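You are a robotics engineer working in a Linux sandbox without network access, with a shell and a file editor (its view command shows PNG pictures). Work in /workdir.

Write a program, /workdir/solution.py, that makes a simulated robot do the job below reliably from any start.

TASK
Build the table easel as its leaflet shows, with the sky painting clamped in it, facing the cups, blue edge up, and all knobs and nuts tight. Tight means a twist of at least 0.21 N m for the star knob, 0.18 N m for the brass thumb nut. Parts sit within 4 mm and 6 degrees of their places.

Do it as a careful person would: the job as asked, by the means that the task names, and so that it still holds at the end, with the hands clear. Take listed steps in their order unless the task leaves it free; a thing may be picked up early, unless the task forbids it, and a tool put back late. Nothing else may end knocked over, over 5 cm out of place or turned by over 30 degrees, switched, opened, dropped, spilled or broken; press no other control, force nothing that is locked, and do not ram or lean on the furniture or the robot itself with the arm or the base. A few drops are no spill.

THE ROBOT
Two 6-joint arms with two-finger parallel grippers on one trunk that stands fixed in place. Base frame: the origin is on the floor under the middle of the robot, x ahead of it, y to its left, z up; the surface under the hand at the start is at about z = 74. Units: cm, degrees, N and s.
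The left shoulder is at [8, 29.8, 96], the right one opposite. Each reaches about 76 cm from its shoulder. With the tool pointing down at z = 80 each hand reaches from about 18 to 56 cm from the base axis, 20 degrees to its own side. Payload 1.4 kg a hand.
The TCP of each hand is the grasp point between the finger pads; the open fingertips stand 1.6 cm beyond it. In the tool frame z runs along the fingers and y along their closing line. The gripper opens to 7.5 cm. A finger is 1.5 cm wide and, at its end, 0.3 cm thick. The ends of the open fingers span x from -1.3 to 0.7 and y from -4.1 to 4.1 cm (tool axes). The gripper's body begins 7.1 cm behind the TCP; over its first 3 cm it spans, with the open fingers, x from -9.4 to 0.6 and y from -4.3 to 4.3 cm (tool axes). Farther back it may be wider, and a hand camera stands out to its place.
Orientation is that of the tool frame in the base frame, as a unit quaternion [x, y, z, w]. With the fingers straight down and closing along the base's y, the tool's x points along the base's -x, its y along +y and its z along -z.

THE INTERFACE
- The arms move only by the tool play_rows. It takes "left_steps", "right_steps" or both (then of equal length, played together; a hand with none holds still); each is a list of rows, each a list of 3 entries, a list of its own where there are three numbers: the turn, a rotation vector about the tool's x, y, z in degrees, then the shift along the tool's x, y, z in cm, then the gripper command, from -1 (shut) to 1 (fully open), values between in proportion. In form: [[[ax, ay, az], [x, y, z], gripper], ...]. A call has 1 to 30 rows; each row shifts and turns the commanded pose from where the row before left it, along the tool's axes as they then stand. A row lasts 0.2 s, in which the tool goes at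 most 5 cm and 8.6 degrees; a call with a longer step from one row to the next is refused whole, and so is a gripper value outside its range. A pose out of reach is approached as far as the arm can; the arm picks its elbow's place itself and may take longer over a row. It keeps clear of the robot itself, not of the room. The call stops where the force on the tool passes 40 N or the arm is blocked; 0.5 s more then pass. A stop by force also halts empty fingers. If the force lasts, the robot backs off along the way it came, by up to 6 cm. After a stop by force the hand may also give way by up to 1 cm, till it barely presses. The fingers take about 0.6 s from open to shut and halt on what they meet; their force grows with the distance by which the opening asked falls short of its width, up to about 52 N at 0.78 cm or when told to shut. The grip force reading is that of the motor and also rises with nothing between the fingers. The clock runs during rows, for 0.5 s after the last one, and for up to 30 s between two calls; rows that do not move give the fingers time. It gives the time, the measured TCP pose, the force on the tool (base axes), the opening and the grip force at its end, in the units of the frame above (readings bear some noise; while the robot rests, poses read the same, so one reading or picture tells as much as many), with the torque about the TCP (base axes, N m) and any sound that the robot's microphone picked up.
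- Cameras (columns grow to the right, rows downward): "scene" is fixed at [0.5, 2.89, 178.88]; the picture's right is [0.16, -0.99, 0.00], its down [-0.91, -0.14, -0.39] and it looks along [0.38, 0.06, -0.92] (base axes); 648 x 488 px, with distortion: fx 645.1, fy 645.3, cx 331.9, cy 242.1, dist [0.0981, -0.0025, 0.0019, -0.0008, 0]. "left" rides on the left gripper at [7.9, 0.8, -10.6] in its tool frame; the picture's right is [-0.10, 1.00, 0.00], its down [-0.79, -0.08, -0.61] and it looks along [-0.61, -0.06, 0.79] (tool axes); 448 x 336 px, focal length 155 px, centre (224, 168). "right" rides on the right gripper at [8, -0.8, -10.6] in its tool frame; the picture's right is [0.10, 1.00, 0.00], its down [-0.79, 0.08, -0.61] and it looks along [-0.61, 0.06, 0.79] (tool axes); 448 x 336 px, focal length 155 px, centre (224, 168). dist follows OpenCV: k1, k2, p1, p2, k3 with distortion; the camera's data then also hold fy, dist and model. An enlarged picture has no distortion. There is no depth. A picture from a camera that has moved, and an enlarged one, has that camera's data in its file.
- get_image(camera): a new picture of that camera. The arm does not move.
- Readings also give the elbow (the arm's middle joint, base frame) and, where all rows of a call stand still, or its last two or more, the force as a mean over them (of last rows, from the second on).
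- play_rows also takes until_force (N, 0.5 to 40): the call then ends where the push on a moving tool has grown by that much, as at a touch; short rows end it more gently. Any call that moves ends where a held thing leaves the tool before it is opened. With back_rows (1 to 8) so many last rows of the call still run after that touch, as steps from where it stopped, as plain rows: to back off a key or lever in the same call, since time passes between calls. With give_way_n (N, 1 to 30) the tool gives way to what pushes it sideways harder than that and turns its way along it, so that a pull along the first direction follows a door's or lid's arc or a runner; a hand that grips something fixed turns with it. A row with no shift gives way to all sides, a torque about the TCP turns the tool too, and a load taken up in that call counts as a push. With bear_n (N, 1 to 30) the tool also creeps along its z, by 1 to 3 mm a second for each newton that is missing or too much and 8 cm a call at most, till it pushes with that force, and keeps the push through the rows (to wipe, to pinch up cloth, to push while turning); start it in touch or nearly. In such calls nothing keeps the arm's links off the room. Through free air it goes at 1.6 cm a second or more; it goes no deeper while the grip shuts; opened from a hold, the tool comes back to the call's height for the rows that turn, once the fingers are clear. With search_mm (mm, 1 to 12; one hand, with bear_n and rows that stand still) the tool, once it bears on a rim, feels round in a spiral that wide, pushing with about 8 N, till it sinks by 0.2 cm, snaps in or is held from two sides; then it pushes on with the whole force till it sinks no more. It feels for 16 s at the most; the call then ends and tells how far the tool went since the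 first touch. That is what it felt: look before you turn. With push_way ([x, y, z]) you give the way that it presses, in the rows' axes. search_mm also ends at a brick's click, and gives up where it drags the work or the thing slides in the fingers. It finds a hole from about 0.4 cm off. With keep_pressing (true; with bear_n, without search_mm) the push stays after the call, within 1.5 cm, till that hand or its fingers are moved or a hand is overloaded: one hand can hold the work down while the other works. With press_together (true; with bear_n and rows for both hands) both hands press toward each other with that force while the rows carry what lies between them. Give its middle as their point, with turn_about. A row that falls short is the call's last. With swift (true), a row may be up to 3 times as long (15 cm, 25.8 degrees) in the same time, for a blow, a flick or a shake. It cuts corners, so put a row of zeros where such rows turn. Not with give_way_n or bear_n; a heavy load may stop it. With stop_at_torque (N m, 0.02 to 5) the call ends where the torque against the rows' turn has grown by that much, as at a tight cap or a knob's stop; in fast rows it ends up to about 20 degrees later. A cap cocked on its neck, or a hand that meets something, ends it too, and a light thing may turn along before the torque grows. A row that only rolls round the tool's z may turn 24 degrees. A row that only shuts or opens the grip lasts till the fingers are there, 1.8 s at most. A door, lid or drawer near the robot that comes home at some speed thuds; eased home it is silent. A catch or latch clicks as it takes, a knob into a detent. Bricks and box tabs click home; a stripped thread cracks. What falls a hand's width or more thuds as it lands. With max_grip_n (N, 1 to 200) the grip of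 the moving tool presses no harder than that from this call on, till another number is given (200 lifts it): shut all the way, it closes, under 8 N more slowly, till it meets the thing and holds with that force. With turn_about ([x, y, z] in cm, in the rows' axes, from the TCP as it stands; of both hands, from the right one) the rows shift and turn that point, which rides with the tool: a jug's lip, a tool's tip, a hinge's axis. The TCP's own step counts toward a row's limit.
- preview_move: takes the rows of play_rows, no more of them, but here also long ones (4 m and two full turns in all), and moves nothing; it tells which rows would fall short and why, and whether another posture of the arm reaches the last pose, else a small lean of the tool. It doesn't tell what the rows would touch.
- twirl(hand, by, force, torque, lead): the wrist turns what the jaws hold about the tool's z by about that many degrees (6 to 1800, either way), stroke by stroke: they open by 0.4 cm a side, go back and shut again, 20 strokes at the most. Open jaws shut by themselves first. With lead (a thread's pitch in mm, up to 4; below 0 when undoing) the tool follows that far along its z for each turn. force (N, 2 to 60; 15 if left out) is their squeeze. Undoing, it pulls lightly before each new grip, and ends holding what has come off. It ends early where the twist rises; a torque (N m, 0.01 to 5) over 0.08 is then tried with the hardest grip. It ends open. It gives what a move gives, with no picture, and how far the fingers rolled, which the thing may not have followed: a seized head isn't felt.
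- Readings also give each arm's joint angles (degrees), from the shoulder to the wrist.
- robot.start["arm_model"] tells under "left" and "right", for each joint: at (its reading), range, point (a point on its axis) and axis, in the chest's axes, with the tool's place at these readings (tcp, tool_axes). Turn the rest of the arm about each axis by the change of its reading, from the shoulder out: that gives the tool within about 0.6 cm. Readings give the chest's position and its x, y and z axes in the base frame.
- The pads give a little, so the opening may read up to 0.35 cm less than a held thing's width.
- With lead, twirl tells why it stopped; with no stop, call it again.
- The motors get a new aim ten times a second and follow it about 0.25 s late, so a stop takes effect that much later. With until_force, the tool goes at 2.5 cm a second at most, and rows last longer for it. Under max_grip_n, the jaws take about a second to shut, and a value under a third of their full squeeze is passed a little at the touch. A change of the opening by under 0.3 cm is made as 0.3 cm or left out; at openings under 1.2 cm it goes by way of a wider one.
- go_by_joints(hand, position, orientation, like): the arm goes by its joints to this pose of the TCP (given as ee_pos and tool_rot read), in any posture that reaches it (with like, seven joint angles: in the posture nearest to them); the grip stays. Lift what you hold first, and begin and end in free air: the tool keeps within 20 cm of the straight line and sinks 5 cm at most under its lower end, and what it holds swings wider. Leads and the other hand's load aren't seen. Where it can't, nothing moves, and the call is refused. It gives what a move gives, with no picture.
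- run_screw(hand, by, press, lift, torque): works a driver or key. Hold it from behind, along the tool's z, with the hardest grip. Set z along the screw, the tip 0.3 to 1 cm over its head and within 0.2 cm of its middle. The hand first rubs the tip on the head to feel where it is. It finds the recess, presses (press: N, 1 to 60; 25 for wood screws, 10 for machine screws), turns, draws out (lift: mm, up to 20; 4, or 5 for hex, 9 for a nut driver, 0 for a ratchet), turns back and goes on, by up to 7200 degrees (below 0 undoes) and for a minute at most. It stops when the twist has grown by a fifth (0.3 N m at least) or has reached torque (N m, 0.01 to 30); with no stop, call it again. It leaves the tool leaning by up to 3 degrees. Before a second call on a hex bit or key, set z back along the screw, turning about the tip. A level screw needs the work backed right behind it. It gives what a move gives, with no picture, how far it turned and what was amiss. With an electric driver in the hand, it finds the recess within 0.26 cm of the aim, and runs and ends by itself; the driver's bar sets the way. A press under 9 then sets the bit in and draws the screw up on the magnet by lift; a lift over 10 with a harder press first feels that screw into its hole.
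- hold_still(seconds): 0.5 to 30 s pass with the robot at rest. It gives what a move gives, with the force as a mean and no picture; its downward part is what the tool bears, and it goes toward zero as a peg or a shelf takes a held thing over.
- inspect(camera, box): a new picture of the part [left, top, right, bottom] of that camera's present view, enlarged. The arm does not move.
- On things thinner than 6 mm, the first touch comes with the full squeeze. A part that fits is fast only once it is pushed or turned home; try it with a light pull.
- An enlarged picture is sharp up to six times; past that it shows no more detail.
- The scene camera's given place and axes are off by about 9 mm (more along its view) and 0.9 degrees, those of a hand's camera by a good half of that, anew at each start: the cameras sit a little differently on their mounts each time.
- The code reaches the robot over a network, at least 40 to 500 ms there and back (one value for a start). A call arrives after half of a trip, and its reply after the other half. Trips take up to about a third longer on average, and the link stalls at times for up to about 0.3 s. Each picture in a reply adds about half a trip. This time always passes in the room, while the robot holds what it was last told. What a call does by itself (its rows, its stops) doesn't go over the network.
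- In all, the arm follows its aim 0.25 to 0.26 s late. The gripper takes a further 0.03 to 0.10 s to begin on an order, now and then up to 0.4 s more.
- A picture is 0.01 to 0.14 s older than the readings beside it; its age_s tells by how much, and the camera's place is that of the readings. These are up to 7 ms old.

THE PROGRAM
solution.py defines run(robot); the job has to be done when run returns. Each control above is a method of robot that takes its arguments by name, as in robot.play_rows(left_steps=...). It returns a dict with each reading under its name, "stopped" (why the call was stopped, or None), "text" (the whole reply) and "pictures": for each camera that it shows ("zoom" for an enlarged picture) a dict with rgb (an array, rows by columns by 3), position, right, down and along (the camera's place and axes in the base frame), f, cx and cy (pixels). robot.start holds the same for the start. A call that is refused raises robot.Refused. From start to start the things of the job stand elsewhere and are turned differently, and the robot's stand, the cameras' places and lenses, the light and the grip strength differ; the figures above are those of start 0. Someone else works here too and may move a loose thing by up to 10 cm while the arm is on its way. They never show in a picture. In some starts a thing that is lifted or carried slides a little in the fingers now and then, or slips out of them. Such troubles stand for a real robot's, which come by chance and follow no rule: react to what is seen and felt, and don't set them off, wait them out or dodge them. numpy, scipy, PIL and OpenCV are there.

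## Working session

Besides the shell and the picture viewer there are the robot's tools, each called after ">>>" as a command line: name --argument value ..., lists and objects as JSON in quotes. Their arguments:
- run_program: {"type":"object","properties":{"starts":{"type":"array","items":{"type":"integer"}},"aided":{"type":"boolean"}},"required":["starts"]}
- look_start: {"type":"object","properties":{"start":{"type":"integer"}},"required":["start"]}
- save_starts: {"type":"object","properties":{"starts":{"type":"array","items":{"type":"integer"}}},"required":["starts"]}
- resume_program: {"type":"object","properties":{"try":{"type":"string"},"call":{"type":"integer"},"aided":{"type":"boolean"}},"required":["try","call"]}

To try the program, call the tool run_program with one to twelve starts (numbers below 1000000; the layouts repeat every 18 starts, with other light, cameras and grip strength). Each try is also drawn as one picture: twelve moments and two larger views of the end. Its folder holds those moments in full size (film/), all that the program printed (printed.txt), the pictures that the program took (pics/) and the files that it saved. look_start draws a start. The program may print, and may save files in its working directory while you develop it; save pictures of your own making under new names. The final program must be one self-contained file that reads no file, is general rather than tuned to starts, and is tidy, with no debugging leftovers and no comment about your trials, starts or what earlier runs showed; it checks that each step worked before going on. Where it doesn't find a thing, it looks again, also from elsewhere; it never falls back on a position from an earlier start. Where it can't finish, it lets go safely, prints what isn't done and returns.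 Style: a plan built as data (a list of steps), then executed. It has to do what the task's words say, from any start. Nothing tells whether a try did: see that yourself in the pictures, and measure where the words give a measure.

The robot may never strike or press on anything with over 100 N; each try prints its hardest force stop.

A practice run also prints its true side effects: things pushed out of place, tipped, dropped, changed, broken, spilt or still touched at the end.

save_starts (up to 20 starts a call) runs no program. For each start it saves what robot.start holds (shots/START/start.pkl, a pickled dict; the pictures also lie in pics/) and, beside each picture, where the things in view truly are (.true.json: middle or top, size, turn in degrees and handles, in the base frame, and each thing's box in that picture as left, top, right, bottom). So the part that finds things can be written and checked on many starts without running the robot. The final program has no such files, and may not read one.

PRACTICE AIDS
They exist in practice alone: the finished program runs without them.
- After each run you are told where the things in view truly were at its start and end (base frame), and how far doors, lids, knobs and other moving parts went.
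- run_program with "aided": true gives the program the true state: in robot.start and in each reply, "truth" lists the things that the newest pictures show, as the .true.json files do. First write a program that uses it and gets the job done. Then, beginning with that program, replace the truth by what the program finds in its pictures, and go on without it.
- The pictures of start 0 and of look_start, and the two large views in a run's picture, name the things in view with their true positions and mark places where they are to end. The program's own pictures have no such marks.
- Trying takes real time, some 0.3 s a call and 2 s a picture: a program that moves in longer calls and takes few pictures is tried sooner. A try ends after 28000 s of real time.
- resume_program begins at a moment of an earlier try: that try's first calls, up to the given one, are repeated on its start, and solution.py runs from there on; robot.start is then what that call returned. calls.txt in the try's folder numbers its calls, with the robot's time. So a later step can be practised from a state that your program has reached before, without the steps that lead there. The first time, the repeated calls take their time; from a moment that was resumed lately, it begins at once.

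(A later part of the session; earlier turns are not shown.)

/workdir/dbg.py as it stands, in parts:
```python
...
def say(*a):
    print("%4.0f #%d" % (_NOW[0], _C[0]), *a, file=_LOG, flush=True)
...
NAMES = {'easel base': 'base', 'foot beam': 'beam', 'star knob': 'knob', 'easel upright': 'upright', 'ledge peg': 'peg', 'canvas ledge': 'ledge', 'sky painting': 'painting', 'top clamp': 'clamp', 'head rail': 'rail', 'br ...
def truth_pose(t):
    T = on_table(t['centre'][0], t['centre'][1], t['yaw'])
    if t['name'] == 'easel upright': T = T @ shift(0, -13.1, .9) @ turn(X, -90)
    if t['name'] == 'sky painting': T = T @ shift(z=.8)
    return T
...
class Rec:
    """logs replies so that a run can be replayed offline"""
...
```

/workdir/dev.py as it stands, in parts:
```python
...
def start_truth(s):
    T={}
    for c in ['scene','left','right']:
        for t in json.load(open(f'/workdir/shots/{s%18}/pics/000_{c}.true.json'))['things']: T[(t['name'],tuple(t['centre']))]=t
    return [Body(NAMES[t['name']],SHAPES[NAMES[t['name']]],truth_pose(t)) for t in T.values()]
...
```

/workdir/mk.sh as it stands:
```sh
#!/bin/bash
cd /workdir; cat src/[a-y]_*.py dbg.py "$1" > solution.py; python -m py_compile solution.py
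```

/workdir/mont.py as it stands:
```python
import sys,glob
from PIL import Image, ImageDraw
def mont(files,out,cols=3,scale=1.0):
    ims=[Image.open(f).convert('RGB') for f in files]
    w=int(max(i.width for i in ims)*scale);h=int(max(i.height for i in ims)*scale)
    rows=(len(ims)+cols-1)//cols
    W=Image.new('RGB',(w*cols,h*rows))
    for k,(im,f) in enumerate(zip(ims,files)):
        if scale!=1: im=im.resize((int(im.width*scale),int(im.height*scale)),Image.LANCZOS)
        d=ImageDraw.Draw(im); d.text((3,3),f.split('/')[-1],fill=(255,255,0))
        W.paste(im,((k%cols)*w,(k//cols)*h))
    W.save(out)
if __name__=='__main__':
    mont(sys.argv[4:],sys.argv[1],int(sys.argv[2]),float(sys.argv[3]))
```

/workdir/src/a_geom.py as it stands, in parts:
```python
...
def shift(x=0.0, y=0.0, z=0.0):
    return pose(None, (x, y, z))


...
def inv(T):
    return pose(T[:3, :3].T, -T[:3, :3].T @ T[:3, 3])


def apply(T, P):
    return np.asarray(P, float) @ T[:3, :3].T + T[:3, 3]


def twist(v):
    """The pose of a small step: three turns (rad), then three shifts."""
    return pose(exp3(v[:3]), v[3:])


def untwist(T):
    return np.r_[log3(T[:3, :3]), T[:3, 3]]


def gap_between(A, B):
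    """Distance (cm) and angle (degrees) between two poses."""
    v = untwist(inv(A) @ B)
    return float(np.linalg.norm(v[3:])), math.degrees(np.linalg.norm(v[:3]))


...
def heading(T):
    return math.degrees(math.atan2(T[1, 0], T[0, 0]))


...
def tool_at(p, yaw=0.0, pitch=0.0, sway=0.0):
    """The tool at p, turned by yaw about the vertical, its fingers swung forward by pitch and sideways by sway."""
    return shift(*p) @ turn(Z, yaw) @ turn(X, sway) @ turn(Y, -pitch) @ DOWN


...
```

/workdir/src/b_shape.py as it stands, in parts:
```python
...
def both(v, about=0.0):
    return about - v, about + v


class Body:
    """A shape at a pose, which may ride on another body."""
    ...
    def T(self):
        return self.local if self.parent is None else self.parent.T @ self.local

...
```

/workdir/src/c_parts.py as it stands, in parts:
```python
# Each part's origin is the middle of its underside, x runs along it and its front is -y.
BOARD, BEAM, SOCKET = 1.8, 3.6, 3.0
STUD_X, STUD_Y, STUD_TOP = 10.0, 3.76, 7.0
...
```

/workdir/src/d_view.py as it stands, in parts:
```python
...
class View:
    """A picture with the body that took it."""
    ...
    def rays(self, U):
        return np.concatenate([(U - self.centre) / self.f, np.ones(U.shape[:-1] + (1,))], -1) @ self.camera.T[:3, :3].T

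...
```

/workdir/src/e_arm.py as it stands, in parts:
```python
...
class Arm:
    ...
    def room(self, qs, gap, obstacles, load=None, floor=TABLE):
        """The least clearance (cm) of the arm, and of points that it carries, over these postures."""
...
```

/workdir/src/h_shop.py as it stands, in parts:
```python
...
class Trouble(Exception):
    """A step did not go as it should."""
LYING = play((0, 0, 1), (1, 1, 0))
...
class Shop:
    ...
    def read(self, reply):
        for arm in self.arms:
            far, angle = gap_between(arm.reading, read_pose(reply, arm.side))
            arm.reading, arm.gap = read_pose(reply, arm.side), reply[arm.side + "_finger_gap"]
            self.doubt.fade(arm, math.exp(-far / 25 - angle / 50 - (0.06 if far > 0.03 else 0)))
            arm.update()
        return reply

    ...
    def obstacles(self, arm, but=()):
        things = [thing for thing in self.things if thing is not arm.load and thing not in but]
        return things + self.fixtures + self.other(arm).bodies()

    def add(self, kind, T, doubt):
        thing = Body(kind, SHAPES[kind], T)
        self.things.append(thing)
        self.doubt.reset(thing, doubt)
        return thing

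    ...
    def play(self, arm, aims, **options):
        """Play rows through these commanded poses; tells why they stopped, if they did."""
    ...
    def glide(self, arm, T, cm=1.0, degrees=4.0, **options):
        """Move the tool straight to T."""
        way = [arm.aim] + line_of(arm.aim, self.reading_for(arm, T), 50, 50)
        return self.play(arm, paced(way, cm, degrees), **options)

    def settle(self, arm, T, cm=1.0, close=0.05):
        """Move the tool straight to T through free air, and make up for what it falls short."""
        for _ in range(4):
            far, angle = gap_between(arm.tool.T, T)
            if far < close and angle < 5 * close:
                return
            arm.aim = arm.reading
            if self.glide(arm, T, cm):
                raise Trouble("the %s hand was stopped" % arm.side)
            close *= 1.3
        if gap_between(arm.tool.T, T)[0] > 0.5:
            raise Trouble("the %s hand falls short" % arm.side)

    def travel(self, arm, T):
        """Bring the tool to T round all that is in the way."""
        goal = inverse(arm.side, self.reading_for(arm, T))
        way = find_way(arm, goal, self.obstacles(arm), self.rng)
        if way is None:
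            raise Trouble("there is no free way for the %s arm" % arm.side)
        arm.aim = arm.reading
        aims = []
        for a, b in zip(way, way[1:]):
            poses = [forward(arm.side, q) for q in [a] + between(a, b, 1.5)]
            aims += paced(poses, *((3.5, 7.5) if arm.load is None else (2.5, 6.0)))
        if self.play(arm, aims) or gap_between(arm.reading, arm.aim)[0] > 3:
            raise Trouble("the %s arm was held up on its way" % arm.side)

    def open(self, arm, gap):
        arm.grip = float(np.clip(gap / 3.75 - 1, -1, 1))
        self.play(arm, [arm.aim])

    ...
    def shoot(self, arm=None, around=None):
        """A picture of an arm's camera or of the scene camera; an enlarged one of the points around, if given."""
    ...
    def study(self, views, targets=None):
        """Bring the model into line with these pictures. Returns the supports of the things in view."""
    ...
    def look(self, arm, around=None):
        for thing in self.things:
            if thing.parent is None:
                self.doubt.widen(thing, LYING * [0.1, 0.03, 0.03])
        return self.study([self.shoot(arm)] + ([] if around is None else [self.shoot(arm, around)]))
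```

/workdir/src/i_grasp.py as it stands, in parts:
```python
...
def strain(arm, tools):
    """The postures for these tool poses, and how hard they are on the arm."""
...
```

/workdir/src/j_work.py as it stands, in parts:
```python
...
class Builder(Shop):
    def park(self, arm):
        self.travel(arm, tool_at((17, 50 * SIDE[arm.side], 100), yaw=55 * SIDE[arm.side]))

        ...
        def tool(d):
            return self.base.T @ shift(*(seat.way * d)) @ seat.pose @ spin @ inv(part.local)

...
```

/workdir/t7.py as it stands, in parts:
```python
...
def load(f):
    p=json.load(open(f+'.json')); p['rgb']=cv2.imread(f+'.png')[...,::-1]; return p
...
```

```bash
cd /workdir; python - <<'E'
exec(open('dev.py').read())
for s in range(18):
    B=start_truth(s)
    print(s,' '.join('%s(%.0f,%.0f%s)'%(b.kind[:2] if b.kind not in('base','beam') else b.kind,b.T[0,3],b.T[1,3],'' if b.kind in('knob','nut','cup','peg','upright') else ',%.0f'%heading(b.T)) for b in sorted(B,key=lambda b:b.kind)))
E
```

```text
0 base(33,15,-94) beam(18,14,-91) cl(33,-10,-87) cu(18,-2) cu(59,-2) kn(27,-26) kn(33,-25) le(29,49,-168) nu(46,35) nu(50,8) pa(44,-16,-86) pe(22,20) pe(22,24) ra(24,-8,86) up(15,32) up(15,36)
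1 base(39,10,95) beam(53,10,-95) cl(46,-14,-102) cu(34,-24) cu(44,-29) kn(55,-23) kn(56,-8) le(43,40,-2) nu(60,33) nu(62,4) pa(61,-16,-89) pe(48,47) pe(69,24) ra(32,-11,-95) up(33,28) up(30,34)
2 base(44,22,-91) beam(26,21,-94) cl(43,-3,-89) cu(26,-13) cu(35,-10) kn(34,-0) kn(64,9) le(37,52,-9) nu(34,9) nu(56,17) pa(53,-10,-89) pe(58,7) pe(51,3) ra(27,0,-103) up(27,39) up(29,44)
3 base(44,15,-90) beam(30,15,91) cl(46,-8,-93) cu(37,-22) cu(43,-26) kn(38,-12) kn(72,-6) le(48,45,-5) nu(35,-1) nu(72,2) pa(54,-11,-95) pe(58,34) pe(59,10) ra(27,-8,-101) up(24,33) up(26,37)
4 base(39,8,-91) beam(22,5,-89) cl(38,-13,-1) cu(24,-35) cu(44,-25) kn(36,-35) kn(55,-1) le(37,38,11) nu(49,-9) nu(56,22) pa(54,-24,-59) pe(59,29) pe(27,15) ra(29,3,88) up(22,23) up(26,31)
5 base(44,7,-89) beam(27,7,-86) cl(45,-20,-84) cu(36,-24) cu(34,-31) kn(37,-13) kn(63,-29) le(37,38,0) nu(62,28) nu(60,-10) pa(55,-20,-85) pe(33,-6) pe(46,-9) ra(27,-19,-111) up(27,24) up(31,29)
6 base(40,11,-89) beam(22,10,-88) cl(59,-4,-88) cu(30,-8) cu(39,-26) kn(52,3) kn(29,2) le(43,41,-175) nu(57,14) nu(37,-17) pa(46,-17,-87) pe(25,25) pe(62,14) ra(23,-12,-95) up(24,29) up(24,34)
7 base(30,21,-87) beam(17,21,-91) cl(34,-2,-86) cu(20,-16) cu(33,-20) kn(24,-1) kn(25,-9) le(28,52,18) nu(51,38) nu(51,-7) pa(44,-6,-91) pe(48,7) pe(51,11) ra(18,-3,-98) up(19,37) up(17,43)
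8 base(42,17,-85) beam(28,18,-96) cl(44,-10,-90) cu(32,-23) cu(36,-15) kn(35,-2) kn(65,2) le(37,45,-6) nu(60,14) nu(56,2) pa(55,-15,-70) pe(61,27) pe(52,50) ra(27,-8,-100) up(34,33) up(28,38)
9 base(44,16,-88) beam(26,17,-86) cl(49,-10,-71) cu(26,-20) cu(38,-22) kn(39,-2) kn(60,-20) le(38,48,11) nu(57,4) nu(57,38) pa(67,-7,-117) pe(32,15) pe(59,-2) ra(28,-9,-95) up(28,33) up(27,37)
10 base(38,3,92) beam(23,6,-100) cl(39,-20,-76) cu(25,-29) cu(35,-32) kn(29,-14) kn(53,0) le(30,35,2) nu(50,-5) nu(56,24) pa(52,-24,-53) pe(37,42) pe(58,13) ra(23,-16,-97) up(25,21) up(23,28)
11 base(30,7,-88) beam(18,13,-88) cl(36,-17,-81) cu(29,-30) cu(19,-26) kn(51,2) kn(42,4) le(30,43,-167) nu(54,22) nu(24,-14) pa(48,-17,-75) pe(44,11) pe(54,13) ra(18,-12,-96) up(18,28) up(21,35)
12 base(41,17,-91) beam(22,17,-90) cl(40,-11,82) cu(26,-19) cu(36,-25) kn(31,-4) kn(29,17) le(36,44,0) nu(55,16) nu(52,3) pa(49,-13,-92) pe(60,-1) pe(58,5) ra(24,-5,-92) up(29,34) up(22,38)
13 base(40,3,-96) beam(26,6,-88) cl(47,-24,-88) cu(28,-28) cu(39,-22) kn(34,-30) kn(53,-4) le(36,38,9) nu(58,-3) nu(68,-14) pa(56,-22,-86) pe(63,-3) pe(61,30) ra(27,-15,-96) up(30,23) up(26,27)
14 base(36,4,-91) beam(23,8,-83) cl(40,-23,-83) cu(35,-36) cu(30,-20) kn(24,-9) kn(57,-8) le(31,38,171) nu(54,-3) nu(47,33) pa(52,-24,-69) pe(53,32) pe(49,18) ra(21,-20,-81) up(25,24) up(22,29)
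15 base(44,5,-90) beam(27,7,-90) cl(45,-18,-77) cu(44,-31) cu(33,-35) kn(58,5) kn(36,-29) le(35,36,5) nu(56,34) nu(63,19) pa(60,-9,-56) pe(33,15) pe(54,17) ra(29,-18,-113) up(27,23) up(29,30)
16 base(39,16,-84) beam(23,15,-81) cl(39,-7,-97) cu(30,-14) cu(33,-24) kn(52,8) kn(31,-6) le(39,46,11) nu(47,-0) nu(65,2) pa(50,-13,-83) pe(55,2) pe(57,8) ra(23,-8,-82) up(24,33) up(25,38)
17 base(45,6,-89) beam(26,7,-91) cl(44,-17,-85) cu(45,-28) cu(38,-31) kn(56,-9) kn(34,16) le(52,37,12) nu(60,5) nu(61,28) pa(59,-22,-66) pe(35,-1) pe(65,-5) ra(32,-20,108) up(26,22) up(26,26)
```

```bash
cd /workdir; ls runs/003_start9/pics | grep png | tr '\n' ' '; python mont.py tmp/a.png 3 1 $(ls runs/003_start9/pics/*zoom.png | head -6)
```

```text
000_left.png 000_right.png 000_scene.png 001_zoom.png 002_zoom.png 003_zoom.png 004_zoom.png 
```

View /workdir/tmp/a.png

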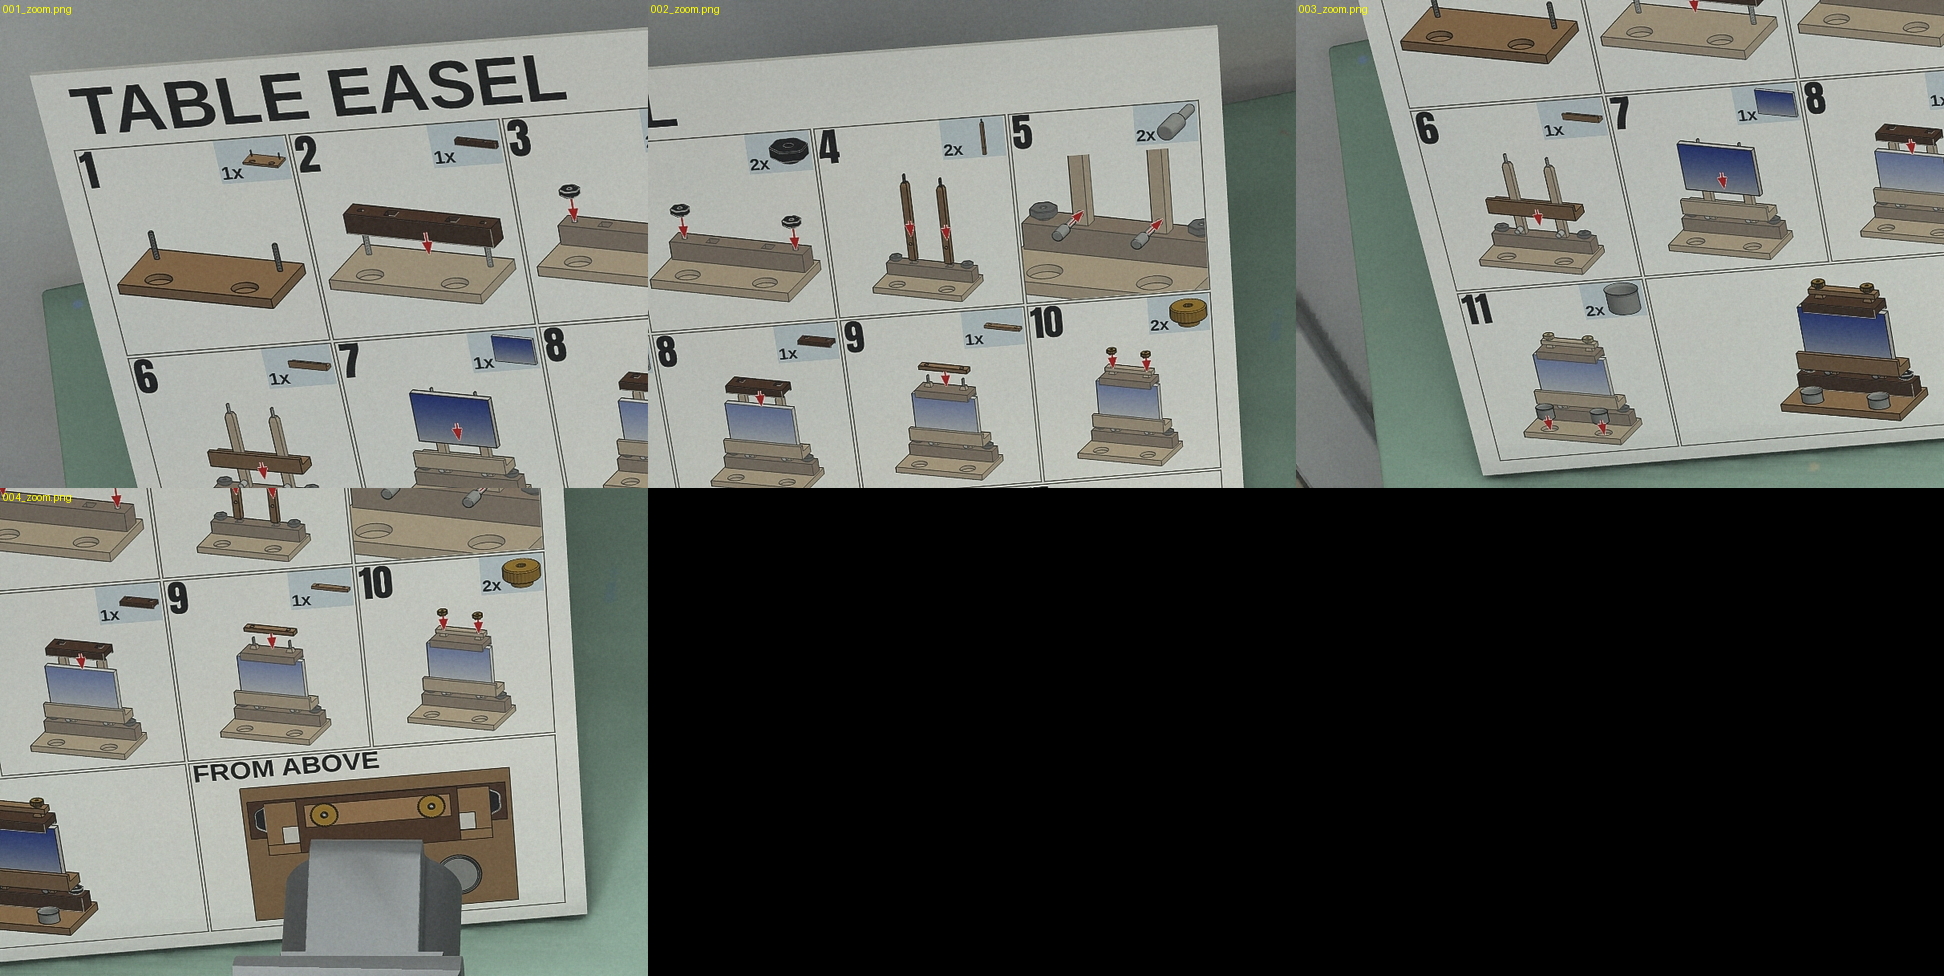

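```bash
cd /workdir; python - <<'E'
import json
seen=set()
for s in (12,3,9):
  for c in ['scene','left','right']:
    for t in json.load(open(f'shots/{s}/pics/000_{c}.true.json'))['things']:
        if t['name'] not in seen:
            seen.add(t['name']); print({k:v for k,v in t.items() if k not in('box',)})
E
cat dims.py | head -80; cat exp_shape.py; ls runs/013_start12/pics | grep -c png
```

```text
{'name': 'easel base', 'centre': [40.6, 16.6, 77.5], 'size': [25.0, 14.5, 7.0], 'yaw': -91.0, 'tilt': 0, 'foot_top_z': [74.0, 81.0]}
{'name': 'foot beam', 'centre': [22.0, 17.4, 75.8], 'size': [24.0, 4.0, 3.6], 'yaw': -90.0, 'tilt': 0, 'foot_top_z': [74.0, 77.6]}
{'name': 'easel upright', 'centre': [41.8, 34.0, 74.9], 'size': [1.8, 1.8, 26.2], 'yaw': -88.0, 'tilt': 90, 'foot_top_z': [74.0, 75.8]}
{'name': 'ledge peg', 'centre': [60.2, -1.2, 76.4], 'size': [1.4, 1.4, 4.9], 'yaw': 69.0, 'tilt': 0, 'foot_top_z': [74.0, 78.9]}
{'name': 'dipper cup', 'centre': [25.9, -18.6, 75.7], 'size': [4.4, 4.4, 3.4], 'yaw': 143.0, 'tilt': 0, 'foot_top_z': [74.0, 77.4]}
{'name': 'canvas ledge', 'centre': [35.6, 43.6, 76.0], 'size': [21.0, 5.6, 4.0], 'yaw': 0.0, 'tilt': 0, 'foot_top_z': [74.0, 78.0]}
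{'name': 'sky painting', 'centre': [49.1, -12.6, 81.3], 'size': [18.0, 1.8, 13.0], 'yaw': -92.0, 'tilt': 0, 'foot_top_z': [74.8, 87.8]}
{'name': 'top clamp', 'centre': [39.5, -11.3, 75.1], 'size': [15.0, 5.8, 2.3], 'yaw': 82.0, 'tilt': 0, 'foot_top_z': [74.0, 76.3]}
{'name': 'head rail', 'centre': [24.4, -5.4, 74.6], 'size': [13.6, 2.4, 1.2], 'yaw': -92.0, 'tilt': 0, 'foot_top_z': [74.0, 75.2]}
{'name': 'star knob', 'centre': [31.4, -3.9, 74.7], 'size': [3.2, 3.2, 1.5], 'yaw': 71.0, 'tilt': 0, 'foot_top_z': [74.0, 75.5]}
{'name': 'brass thumb nut', 'centre': [55.0, 15.6, 74.7], 'size': [2.6, 2.6, 1.5], 'yaw': 171.0, 'tilt': 0, 'foot_top_z': [74.0, 75.5]}
D0=dict(bt=1.8,sx=10.0,sy=3.75,sr=0.39,cx=6.5,cy=-4.25,cr=2.25,
 bh=0.5,ux=5.0,bs=1.0,
 ul=24.0,ut=1.0,uw=0.55,uh=5.2,uhr=0.45,usr=0.3,uc=0.2,
 lt=1.8,lb=2.8,lh=4.0,pt=0.9,lw=0.8,ly=1.1,ls=1.0,lx=5.0,lo=0.0,
 kt=1.6,kw=0.5,kb=0.5,ky=1.1,ks=1.0,kx=5.0,
 rx=5.0,rr=0.7,rh=0.4,
 ph=2.4,pr=0.37,pe=0.25,
 cb=2.05,ct=2.2,ch=3.4,
 nh=0.5,nr=1.3,nb=0.8,nc=0.15,nt=1.17,ni=0.3,
 gh=0.45,gr=1.55,gb=0.9,gt=1.4,gi=0.4,gc=0.12)
def shapes(d):
    g=type('G',(),d); S={}
    s=S['easel base']=Shape().block(both(12.5),both(7.25),(0,g.bt))
    for k in (-1,1):
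        s.barrel(k*g.sx,g.sy,(g.bt,6.85),g.sr).ring((k*g.sx,g.sy,7.0),g.sr-.1).ring((k*g.cx,g.cy,g.bt),g.cr)
    s=S['foot beam']=Shape().block(both(12),both(2),(0,3.6))
    for k in (-1,1): s.ring((k*g.sx,0,3.6),g.bh).frame(both(g.bs,k*g.ux),both(g.bs),3.6)
    s=S['easel upright']=Shape().block(both(.9),both(.9),(g.uc,g.ul-g.ut)).frame(both(g.uw),both(g.uw),g.ul).barrel(0,0,(g.ul,26.1),g.usr).ring((0,0,26.2),g.usr-.05)
    s.solid([(a*w,b*w,z) for a in (-1,1) for b in (-1,1) for w,z in ((.9,g.ul-g.ut),(g.uw,g.ul))])
    for a in (-1,1):
        s.ring((0,a*.9,g.uh),g.uhr,X,Z)
        for b in (-1,1): s.line((a*.9,b*.9,g.ul-g.ut),(a*g.uw,b*g.uw,g.ul))
    s=S['canvas ledge']=Shape().bar(both(10.5),[(2.8,0),(2.8,g.lt),(-2.8+g.lw,g.lt),(-2.8+g.lw,g.lh),(-2.8+g.lo,g.lh),(-2.8,0)]).box(both(10.5),both(2.8),(0,g.lt)).box(both(10.5),(-2.8,-2.8+g.lw),(0,4))
    for k in (-1,1): s.frame(both(g.ls,k*g.lx),both(g.ls,g.ly),g.lt)
    s=S['top clamp']=Shape().block(both(7.5),both(2.9),(2.3-g.kt,2.3)).block(both(7.5),(-2.9,-2.9+g.kw),(0,2.3-g.kt)).block(both(7.5),(2.9-g.kb,2.9),(0,2.3-g.kt))
    for k in (-1,1): s.frame(both(g.ks,k*g.kx),both(g.ks,g.ky),2.3)
    s=S['head rail']=Shape().block(both(6.8),both(1.2),(0,1.2))
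    for k in (-1,1): s.ring((k*g.rx,0,1.2),g.rr)
    S['ledge peg']=Shape().barrel(0,0,(0,g.ph),g.pr).barrel(0,0,(g.ph,4.9-g.pe),.7).ring((0,0,g.ph),.7).ring((0,0,4.9-g.pe),.7).ring((0,0,0),g.pr)
    S['dipper cup']=Shape().barrel(0,0,(0,g.ch),g.cb,g.ct).ring((0,0,g.ch),g.ct).ring((0,0,0),g.cb)
    S['brass thumb nut']=Shape().barrel(0,0,(g.nh,1.5-g.nc),g.nr).barrel(0,0,(0,g.nh),g.nb).ring((0,0,g.nh),g.nr).ring((0,0,1.5),g.nt).ring((0,0,1.5),g.ni).ring((0,0,0),g.nb)
    S['star knob']=Shape().barrel(0,0,(g.gh,1.5-g.gc),g.gr).barrel(0,0,(0,g.gh),g.gb).ring((0,0,g.gh),g.gr).ring((0,0,1.5),g.gt).ring((0,0,1.5),g.gi)
    S['sky painting']=Shape().block(both(9),both(g.pt),(.8,13.8))
    return S
def truth_pose(t):
    T=on_table(t['centre'][0],t['centre'][1],t['yaw'])
    if t['name']=='easel upright': T=T@shift(0,-13.1,.9)@turn(X,-90)
    return T
import pickle
def quat(T): return Rotation.from_matrix(T[:3,:3]).as_quat().tolist()
def run(robot):
    log=[]
    def go(h,T):
        return robot.go_by_joints(hand=h,position=T[:3,3].tolist(),orientation=quat(T))
    S=robot.start['pictures']['scene']; C=pose(np.c_[S['right'],S['down'],S['along']],S['position'])
    def zoom(P,size):
        p=apply(inv(C),P); u=S['f']*p[:2]/p[2]+(S['cx'],S['cy']); w=size/p[2]*S['f']/2
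        r=robot.inspect(camera='scene',box=[int(max(0,u[0]-w)),int(max(0,u[1]-w*.75)),int(min(648,u[0]+w)),int(min(488,u[1]+w*.75))])
        return r['pictures']['zoom']
    go('right',tool_at((22,-42,101),yaw=-35))
    for yaw,pitch,g in [(-10,0,1),(80,0,1),(80,0,-1),(-100,0,-1),(-10,0,-1)]:
        T=tool_at((36,22,88),yaw=yaw,pitch=pitch)
        go('left',T); r=robot.play_rows(left_steps=[[[0,0,0],[0,0,0],g]])
        log.append(({k:v for k,v in r.items() if k!='pictures'},zoom((37,22,100),40),zoom((37,22,93),20)))
    pickle.dump(log,open('log.pkl','wb'))
30
```

```bash
cd /workdir; python - <<'E'
import re
s=open('src/h_shop.py').read()
old=s[s.index("    def settle(self"):s.index("    def travel(self")]
new='''    def settle(self, arm, T, cm=1.0, close=0.07):
        """Move the tool straight to T through free air, and make up for what it falls short."""
        if gap_between(arm.tool.T, T)[0] > 0.5 or gap_between(arm.tool.T, T)[1] > 2:
            if self.glide(arm, T, cm):
                raise Trouble("the %s hand was stopped" % arm.side)
        for _ in range(4):
            far, angle = gap_between(arm.tool.T, T)
            if far < close and angle < 6 * close:
                return
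            aim = arm.aim @ twist(0.6 * untwist(inv(arm.tool.T) @ T))
            if gap_between(aim, arm.reading)[0] > 2 or self.play(arm, [aim]):
                break
        if gap_between(arm.tool.T, T)[0] > 0.5:
            raise Trouble("the %s hand falls short" % arm.side)

'''
s=s.replace(old,new)
open('src/h_shop.py','w').write(s)
s=open('src/c_parts.py').read()
s=s.replace("BOARD, BEAM, SOCKET = 1.8, 3.6, 3.0","BOARD, BEAM, SOCKET = 2.0, 3.6, 3.0")
open('src/c_parts.py','w').write(s)
E
cat > exp3.py <<'E'
def setup(robot):
    w = Builder(Rec(robot))
    for t in robot.start["truth"]:
        k = NAMES[t["name"]]
        b = w.add(k, truth_pose(t), LYING * [1, .2, .2])
        if k == "base": w.base = b
    for arm in w.arms:
        w.study([View(robot.start["pictures"][arm.side], arm.camera)], arm.fingers)
    L, R = w.arms
    w.park(R)
    for p, yaw, pitch in (((33, 18, 95), 0, 0), ((35, 30, 94), -60, 10), ((40, 8, 92), 40, 20), ((40, 15, 92), -80, 30)):
        w.travel(L, tool_at(p, yaw, pitch)); w.look(L)
    return w
def run(robot):
  out = []
  try:
    w = setup(robot); L, R = w.arms
    of = lambda k: sorted([t for t in w.things if t.kind == k], key=lambda t: t.T[0, 3])
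    def see(arm, part, point, size, yaws, pitches):
        for yaw in yaws:
            for pitch in pitches:
                for up in (3, 4.5, 6, 8):
                    P = apply(part.T, point); T = tool_at(P + (0, 0, up), yaw, pitch) @ shift(1.5, 0, 0)
                    qs, c = strain(arm, [T])
                    if qs and arm.room(qs, 7.5, w.obstacles(arm)) > 1.2: break
                else:
                    say("no", part.kind, yaw, pitch); continue
                try:
                    w.travel(arm, T)
                except Trouble as e:
                    say(e); continue
                box = P + np.array(list(itertools.product(*[both(size)] * 3)))
                vs = [w.shoot(arm), w.shoot(arm, box)]
                w.study(vs)
                out.append(dict(kind=part.kind, T=part.T, C=arm.camera.T, yaw=yaw, pitch=pitch, views=[(v.rgb, v.f, v.centre) for v in vs]))
    see(L, of("ledge")[0], (-8, 0, 2), 3.5, (0, 50, -50), (0, 35))
    see(L, of("upright")[0], (0, 0, 3.5), 3, (0, 60), (0, 35))
    see(L, of("upright")[1], (0, 0, 23.5), 2.5, (0, -70), (0,))
    see(L, of("base")[0], (-7, -4, 2), 3.5, (0, -70), (0, 35))
    see(L, of("beam")[0], (-6, 0, 3), 3, (-90, -60), (-20, 10))
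    see(L, of("knob")[0], (0, 0, .7), 1.5, (-80,), (-20, 20, 45))
    see(L, of("nut")[1], (0, 0, .7), 1.5, (-40,), (-20, 20, 45))
    w.park(L)
    for p, yaw, pitch in (((33, -12, 97), 0, 0), ((35, 10, 94), 60, 10), ((40, 8, 92), 10, 20)):
        w.travel(R, tool_at(p, yaw, pitch)); w.look(R)
    see(R, of("clamp")[0], (-5, 0, 1), 3, (90, 50, 0), (0, 40))
    see(R, of("rail")[0], (5, 0, 1), 2, (90, 60), (-20, 15))
    see(R, of("cup")[1], (0, 0, 2), 2.2, (20,), (-20, 15, 45))
    see(R, of("peg")[0], (0, 0, 2.5), 2.2, (30,), (15, 45))
    see(R, of("painting")[0], (-6, 0, 11), 4, (0, 60), (10, 45))
  except Exception:
    say(traceback.format_exc())
  pickle.dump(out, open("out.pkl", "wb"))
E
./mk.sh exp3.py
```

```text
(no output)
```

>>> run_program --starts '[12]' --aided true

```text
start 12: the program ran to its end; ended at 125 s after 84 calls; force stops 0; side effects: none; picture: runs/016_start12/film.png
truly, at the start (base frame, cm): easel base middle [40.6, 16.6, 77.5], turned -91.0 degrees; foot beam middle [22.0, 17.4, 75.8], turned -90.0 degrees; easel upright middle [41.8, 34.0, 74.9], turned -88.0 degrees; ledge peg middle [60.2, -1.2, 76.4], turned 69.0 degrees; dipper cup middle [25.9, -18.6, 75.7], turned 143.0 degrees; easel upright middle [35.6, 38.2, 74.9], turned -90.0 degrees; ledge peg middle [58.4, 4.7, 76.4], turned -95.0 degrees; dipper cup middle [36.3, -25.4, 75.7], turned 110.0 degrees; canvas ledge middle [35.6, 43.6, 76.0], turned 0.0 degrees; sky painting middle [49.1, -12.6, 81.3], turned -92.0 degrees; top clamp middle [39.5, -11.3, 75.1], turned 82.0 degrees; head rail middle [24.4, -5.4, 74.6], turned -92.0 degrees; star knob middle [31.4, -3.9, 74.7], turned 71.0 degrees; brass thumb nut middle [55.0, 15.6,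 74.7], turned 171.0 degrees; star knob middle [29.3, 17.0, 74.7], turned 69.0 degrees; brass thumb nut middle [52.1, 2.7, 74.7], turned 126.0 degrees
truly, at the end (base frame, cm): easel base middle [40.6, 16.6, 77.5], turned -91.0 degrees; foot beam middle [22.0, 17.4, 75.8], turned -90.0 degrees; easel upright middle [41.8, 34.0, 74.9], turned -88.0 degrees; ledge peg middle [60.2, -1.2, 76.4], turned 69.0 degrees; dipper cup middle [25.9, -18.6, 75.7], turned 143.0 degrees; easel upright middle [35.6, 38.2, 74.9], turned -90.0 degrees; ledge peg middle [58.4, 4.7, 76.4], turned -95.0 degrees; dipper cup middle [36.3, -25.4, 75.7], turned 110.0 degrees; canvas ledge middle [35.6, 43.6, 76.0], turned 0.0 degrees; sky painting middle [49.1, -12.6, 81.3], turned -92.0 degrees; top clamp middle [39.5, -11.3, 75.1], turned 82.0 degrees; head rail middle [24.4, -5.4, 74.6], turned -92.0 degrees; star knob middle [31.4, -3.9, 74.7], turned 71.0 degrees; brass thumb nut middle [55.0, 15.6, 74.7], turned 171.0 degrees; star knob middle [29.3, 17.0, 74.7], turned 69.0 degrees; brass thumb nut middle [52.1, 2.7, 74.7], turned 126.0 degrees
```

```bash
cd /workdir; grep -v "  play" runs/016_start12/log.txt | cut -c1-170 | tail -40; tail -5 runs/016_start12/calls.txt | cut -c1-150
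```

```text
  14 #7   study 5 base 0.69/309 beam 0.93/91 upright 0.98/126 peg 0.90/21 upright 0.95/169 peg 0.90/20 ledge 0.69/144 painting 0.75/158 clamp 0.90/48 nut 0.71/21 knob 0.9
  18 #9   study 6 base 0.90/146 beam 0.98/170 peg 0.85/20 cup 1.00/9 peg 0.87/23 cup 0.85/20 painting 0.77/81 clamp 0.85/74 rail 0.88/66 knob 0.96/23 nut 0.90/42 knob 0.9
  22 #12   study 7 base 0.90/194 beam 0.95/167 upright 0.75/77 peg 0.87/23 upright 0.88/440 peg 0.94/18 ledge 0.95/596 painting 0.79/52 clamp 0.84/19 knob 0.81/42 nut 0.5
  25 #15   study 8 base 0.70/288 beam 0.00/72 upright 0.59/285 peg 0.75/16 upright 0.50/483 peg 0.62/16 ledge 0.95/625 painting 0.72/74 clamp 0.86/14 nut 0.53/17 knob 0.0
  29 #18   study 9 base 0.58/173 upright 0.73/213 upright 0.97/447 ledge 0.94/519
  32 #21   study 10 base 0.66/88 upright 0.85/137 upright 0.91/477 ledge 0.87/769
  38 #24   study 11 beam 0.93/28 upright 0.88/163 cup 0.84/19 upright 0.97/293 ledge 0.93/681 rail 0.62/13
  42 #27   study 12 base 0.80/203 beam 0.82/150 upright 0.86/209 peg 0.75/12 upright 0.88/154 peg 1.00/12 ledge 0.96/898 painting 0.74/19 nut 0.38/8
  47 #30   study 13 base 0.91/151 beam 0.99/209 upright 0.85/189 peg 0.91/22 upright 0.94/381 peg 0.93/15 ledge 0.83/343 painting 0.84/76 clamp 0.84/49 knob 0.88/41 nut 0
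  50 #33   study 14 base 0.08/291 beam 0.00/90 upright 0.04/246 peg 0.87/15 upright 0.07/292 peg 0.78/9 ledge 0.03/449 painting 0.69/100 clamp 0.03/68 knob 0.00/43 nut 0.
  55 #36   study 15 base 0.63/259 beam 0.86/114 upright 0.76/265 upright 0.93/340 ledge 0.91/417
  58 #39   study 16 base 0.81/139 beam 0.89/37 upright 0.80/282 upright 0.92/549 ledge 0.84/377
  62 #42   study 17 base 0.76/190 upright 0.92/347 upright 0.79/141 peg 0.82/17 ledge 0.99/145 nut 0.81/42
  66 #45   study 18 base 0.75/129 beam 0.90/84 upright 0.94/478 cup 0.83/29 upright 0.90/235 ledge 0.85/219 rail 0.82/56 knob 0.60/15 knob 0.68/37
  72 #48   study 19 base 0.83/590 beam 1.00/50 upright 0.90/157 upright 0.97/222 ledge 0.92/183 painting 0.81/106 clamp 0.83/76 knob 0.84/73
  76 #51   study 20 base 0.80/839 upright 0.88/286 peg 0.91/11 upright 0.95/181 ledge 0.75/110 painting 0.69/106 clamp 0.73/62 nut 0.61/71 knob 0.65/101 nut 0.62/16
  81 #54   study 21 base 0.86/507 beam 0.98/288 upright 0.95/333 upright 0.87/91 knob 0.81/16
  85 #57   study 22 base 0.82/868 beam 0.81/223 upright 0.97/169 cup 0.73/11 painting 0.55/38 clamp 0.81/97 rail 0.71/21 nut 0.65/52 knob 0.72/97 nut 0.57/47
  90 #60   study 23 base 0.86/264 beam 1.00/303 upright 0.95/200 upright 0.93/179 painting 0.79/75 clamp 0.96/75 nut 0.42/12 nut 0.71/31
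  94 #63   study 24 base 0.82/284 beam 0.99/411 upright 0.85/74 peg 0.91/23 peg 0.79/28 painting 0.73/56 rail 1.00/7 nut 0.57/37 knob 0.52/27 nut 0.65/23
  98 #66   study 25 base 0.90/109 beam 1.00/489 upright 0.88/185 peg 0.85/20 cup 0.70/10 upright 0.92/224 peg 0.89/28 ledge 0.92/233 nut 0.68/28 knob 0.58/59
 102 #69   study 26 base 0.72/240 beam 0.99/591 upright 0.89/190 upright 0.92/146 ledge 1.00/18 rail 0.93/15 knob 0.64/135
 105 #72   study 27 base 0.89/437 beam 0.98/244 upright 1.00/74 peg 0.81/42 peg 0.82/44 painting 0.73/51 nut 0.86/43 knob 0.92/161 nut 0.69/32
 108 #75   study 28 base 0.87/416 beam 0.98/313 peg 0.86/22 peg 0.85/26 clamp 0.73/30 rail 0.90/49 knob 0.80/20 nut 0.45/40 knob 0.88/171 nut 0.70/23
 110 #78   study 29 base 0.74/443 beam 0.92/274 peg 0.86/21 cup 0.84/19 peg 0.84/25 cup 0.86/14 painting 0.95/19 clamp 0.68/53 rail 0.81/37 knob 0.80/20 nut 0.62/47 knob 
 110 #78 no nut -40 -20
 115 #81   study 30 base 0.94/151 peg 0.79/14 cup 0.80/10 painting 0.67/112 clamp 0.97/60 nut 0.88/153 nut 0.59/17
 115 #81 no nut -40 45
 124 #84   study 31 base 0.87/275 beam 0.92/131 upright 0.93/83 cup 0.47/49 upright 0.75/28 cup 0.78/41 ledge 0.00/0 painting 0.92/96 clamp 0.98/116 rail 0.84/127 knob 0.
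 124 #84 Traceback (most recent call last):
  File "solution.py", line 1276, in run
    w.travel(R, tool_at(p, yaw, pitch)); w.look(R)
    ~~~~~~~~^^^^^^^^^^^^^^^^^^^^^^^^^^^
  File "solution.py", line 928, in travel
    goal = inverse(arm.side, self.reading_for(arm, T))
                             ~~~~~~~~~~~~~~~~^^^^^^^^
  File "solution.py", line 903, in reading_for
    raise Trouble("a pose is out of the %s arm's reach" % arm.side)
<run_path>.Trouble: a pose is out of the right arm's reach

80 115.4 s get_image
81 115.5 s inspect
82 120.6 s play_rows
83 124.4 s play_rows
84 124.5 s get_image
```

```bash
cd /workdir; python mont.py tmp/a.png 2 1 runs/016_start12/v008.jpg runs/016_start12/v014.jpg runs/016_start12/v009.jpg runs/016_start12/v012.jpg runs/016_start12/v019.jpg runs/016_start12/v020.jpg
```

```text
(no output)
```

View /workdir/tmp/a.png

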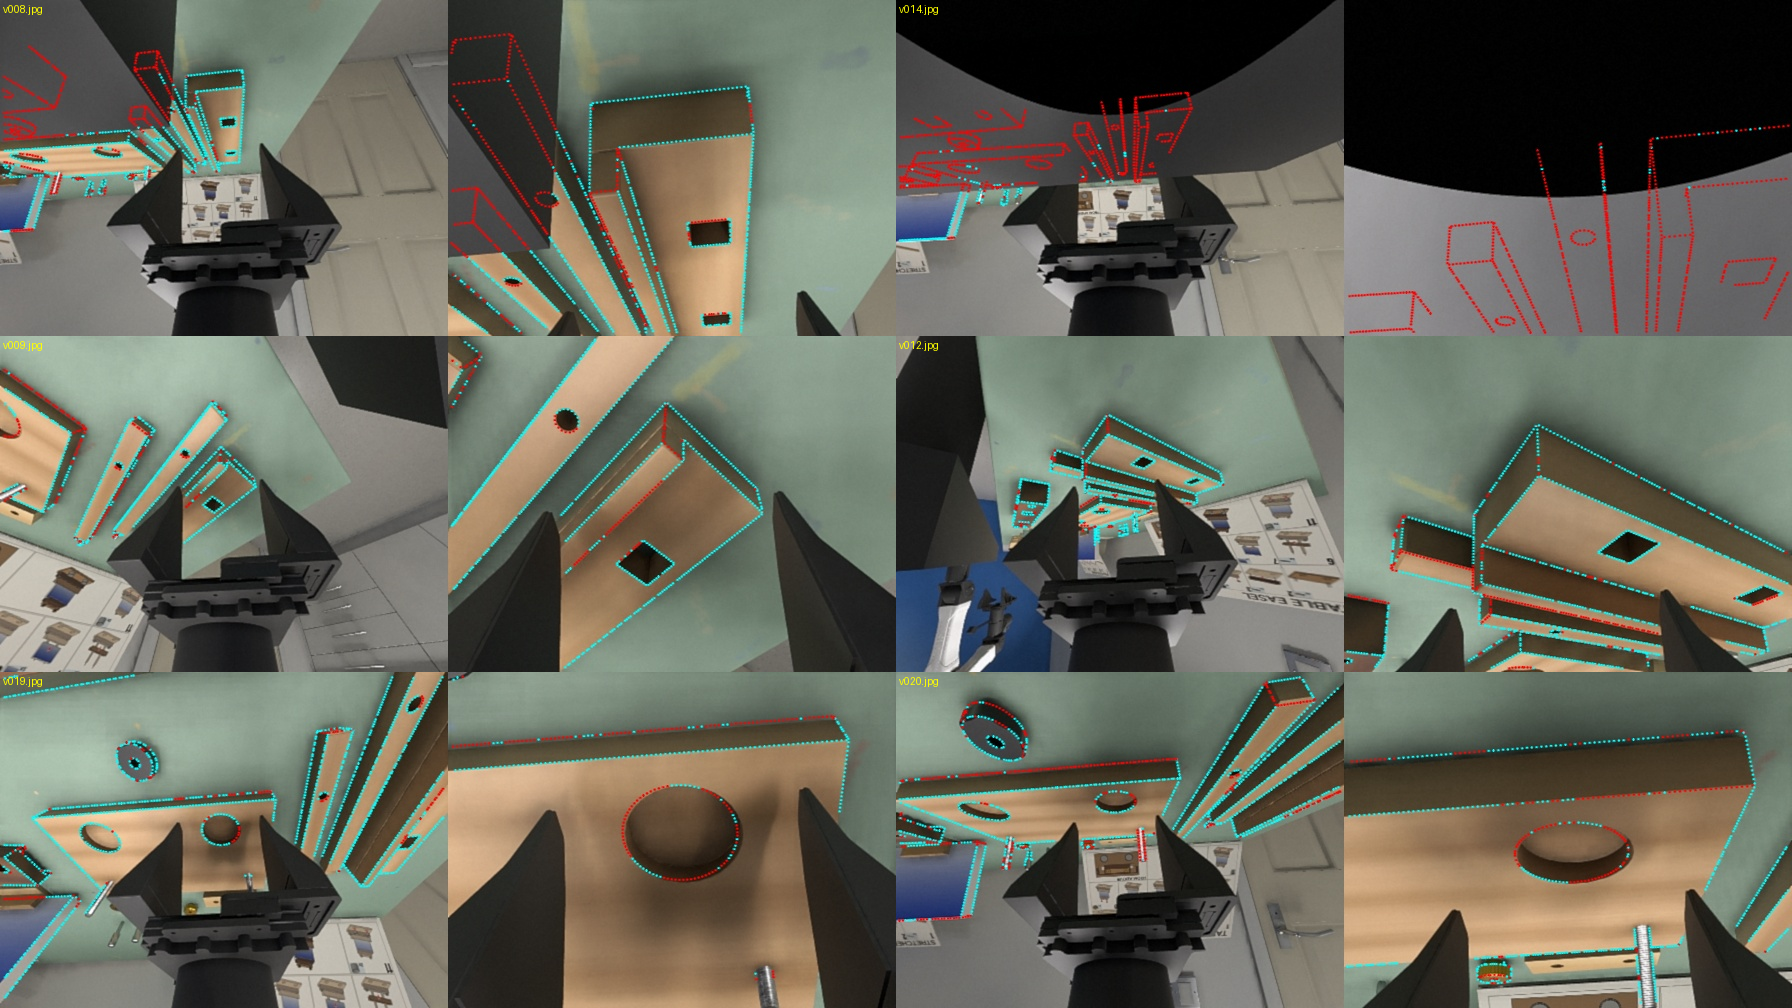

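```bash
cd /workdir; python - <<'E'
exec(open('dev.py').read())
O=pickle.load(open('runs/016_start12/out.pkl','rb'))
def mk(o,k):
    rgb,f,c=o['views'][k]; return View(dict(rgb=rgb,f=f[0],cx=c[0]+.5,cy=c[1]+.5),Body('camera',None,o['C']))
for i,o in enumerate(O): print(i,o['kind'],o['yaw'],o['pitch'],o['C'][:3,3])
v=mk(O[7],0); eye=v.camera.T[:3,3]
for u in [(20,195),(150,184),(300,176),(400,170)]:
    r=v.rays(np.array(u,float)); print(u,eye+r*(16.2-eye[0])/r[0])
v=mk(O[1],1); eye=v.camera.T[:3,3]
for u in [(100,245),(10,262),(105,100),(108,10),(50,110),(10,10)]:
    r=v.rays(np.array(u,float)); print(u,eye+r*(16.2-eye[0])/r[0],eye+r*(43.3-eye[1])/r[1])
E
sed -i 's/((35, 10, 94), 60, 10), ((40, 8, 92), 10, 20)/((35, -5, 96), 60, 10), ((38, 2, 94), 30, 20)/; /see(L, of("ledge"/d; /see(L, of("upright"/d; /see(L, of("beam"/d; /see(L, of("knob"/d; s/see(L, of("base")\[0\], (-7, -4, 2), 3.5, (0, -70), (0, 35))/see(L, of("base")[0], (-10, 3.8, 4), 3.2, (0, -70), (10, 40)); see(L, of("base")[0], (10, 3.8, 4), 3.2, (-70,), (10, 40))/; s/of("nut")\[1\], (0, 0, .7), 1.5, (-40,), (-20, 20, 45)/of("nut")[1], (0, 0, .7), 1.5, (-10, -40), (5, 35)/' exp3.py; ./mk.sh exp3.py
```

```text
0 ledge 0 0 [18.49 44.67 92.76]
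1 ledge 0 35 [13.48 44.6  87.72]
2 ledge 50 0 [20.54 37.19 91.42]
3 ledge 50 35 [17.68 33.51 87.9 ]
4 ledge -50 0 [22.52 51.64 91.79]
5 ledge -50 35 [19.53 55.26 85.38]
6 upright 0 0 [16.66 39.14 92.3 ]
7 upright 0 35 [11.89 39.39 87.07]
8 upright 60 0 [19.88 30.53 90.56]
9 upright 60 35 [17.78 26.67 86.58]
10 upright 0 0 [42.83 35.67 89.18]
11 upright -70 0 [50.3  43.66 90.54]
12 base 0 0 [27.09 25.06 90.03]
13 base 0 35 [22.58 24.78 84.32]
14 base -70 0 [34.64 32.91 90.32]
15 base -70 35 [32.92 37.49 84.07]
16 beam -90 -20 [23.32 28.25 96.98]
17 beam -90 10 [23.3  34.81 94.55]
18 beam -60 -20 [20.25 28.57 98.52]
19 beam -60 10 [17.48 33.76 94.33]
20 knob -80 -20 [29.42 22.29 94.2 ]
21 knob -80 20 [28.31 29.73 90.21]
22 knob -80 45 [27.89 31.59 83.84]
23 nut -40 20 [46.31 24.75 85.26]
(20, 195) [16.2  32.88 85.89]
(150, 184) [16.2  36.97 85.81]
(300, 176) [16.2  41.31 85.86]
(400, 170) [16.2  43.99 85.87]
(100, 245) [16.2  43.41 85.86] [16.46 43.3  85.68]
(10, 262) [16.2  42.74 85.94] [15.37 43.3  86.48]
(105, 100) [16.2  43.38 84.46] [16.39 43.3  84.23]
(108, 10) [16.2  43.36 83.37] [16.34 43.3  83.16]
(50, 110) [16.2  42.91 84.5 ] [15.58 43.3  85.24]
(10, 10) [16.2  42.42 83.23] [15.1  43.3  85.05]
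```

>>> run_program --starts '[12]' --aided true

```text
start 12: the program ran to its end; ended at 150 s after 92 calls; force stops 0; side effects: none; picture: runs/017_start12/film.png
truly, at the start (base frame, cm): easel base middle [40.6, 16.6, 77.5], turned -91.0 degrees; foot beam middle [22.0, 17.4, 75.8], turned -90.0 degrees; easel upright middle [41.8, 34.0, 74.9], turned -88.0 degrees; ledge peg middle [60.2, -1.2, 76.4], turned 69.0 degrees; dipper cup middle [25.9, -18.6, 75.7], turned 143.0 degrees; easel upright middle [35.6, 38.2, 74.9], turned -90.0 degrees; ledge peg middle [58.4, 4.7, 76.4], turned -95.0 degrees; dipper cup middle [36.3, -25.4, 75.7], turned 110.0 degrees; canvas ledge middle [35.6, 43.6, 76.0], turned 0.0 degrees; sky painting middle [49.1, -12.6, 81.3], turned -92.0 degrees; top clamp middle [39.5, -11.3, 75.1], turned 82.0 degrees; head rail middle [24.4, -5.4, 74.6], turned -92.0 degrees; star knob middle [31.4, -3.9, 74.7], turned 71.0 degrees; brass thumb nut middle [55.0, 15.6, 74.7], turned 171.0 degrees; star knob middle [29.3, 17.0, 74.7], turned 69.0 degrees; brass thumb nut middle [52.1, 2.7, 74.7], turned 126.0 degrees
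truly, at the end (base frame, cm): easel base middle [40.6, 16.6, 77.5], turned -91.0 degrees; foot beam middle [22.0, 17.4, 75.8], turned -90.0 degrees; easel upright middle [41.8, 34.0, 74.9], turned -88.0 degrees; ledge peg middle [60.2, -1.2, 76.4], turned 69.0 degrees; dipper cup middle [25.9, -18.6, 75.7], turned 143.0 degrees; easel upright middle [35.6, 38.2, 74.9], turned -90.0 degrees; ledge peg middle [58.4, 4.7, 76.4], turned -95.0 degrees; dipper cup middle [36.3, -25.4, 75.7], turned 110.0 degrees; canvas ledge middle [35.6, 43.6, 76.0], turned 0.0 degrees; sky painting middle [49.1, -12.6, 81.3], turned -92.0 degrees; top clamp middle [40.9, -6.3, 75.1], turned 82.0 degrees; head rail middle [24.4, -5.4, 74.6], turned -92.0 degrees; star knob middle [31.4, -3.9, 74.7], turned 71.0 degrees; brass thumb nut middle [55.0, 15.6, 74.7], turned 171.0 degrees; star knob middle [29.3, 17.0, 74.7], turned 69.0 degrees; brass thumb nut middle [52.1, 2.7, 74.7], turned 126.0 degrees
```

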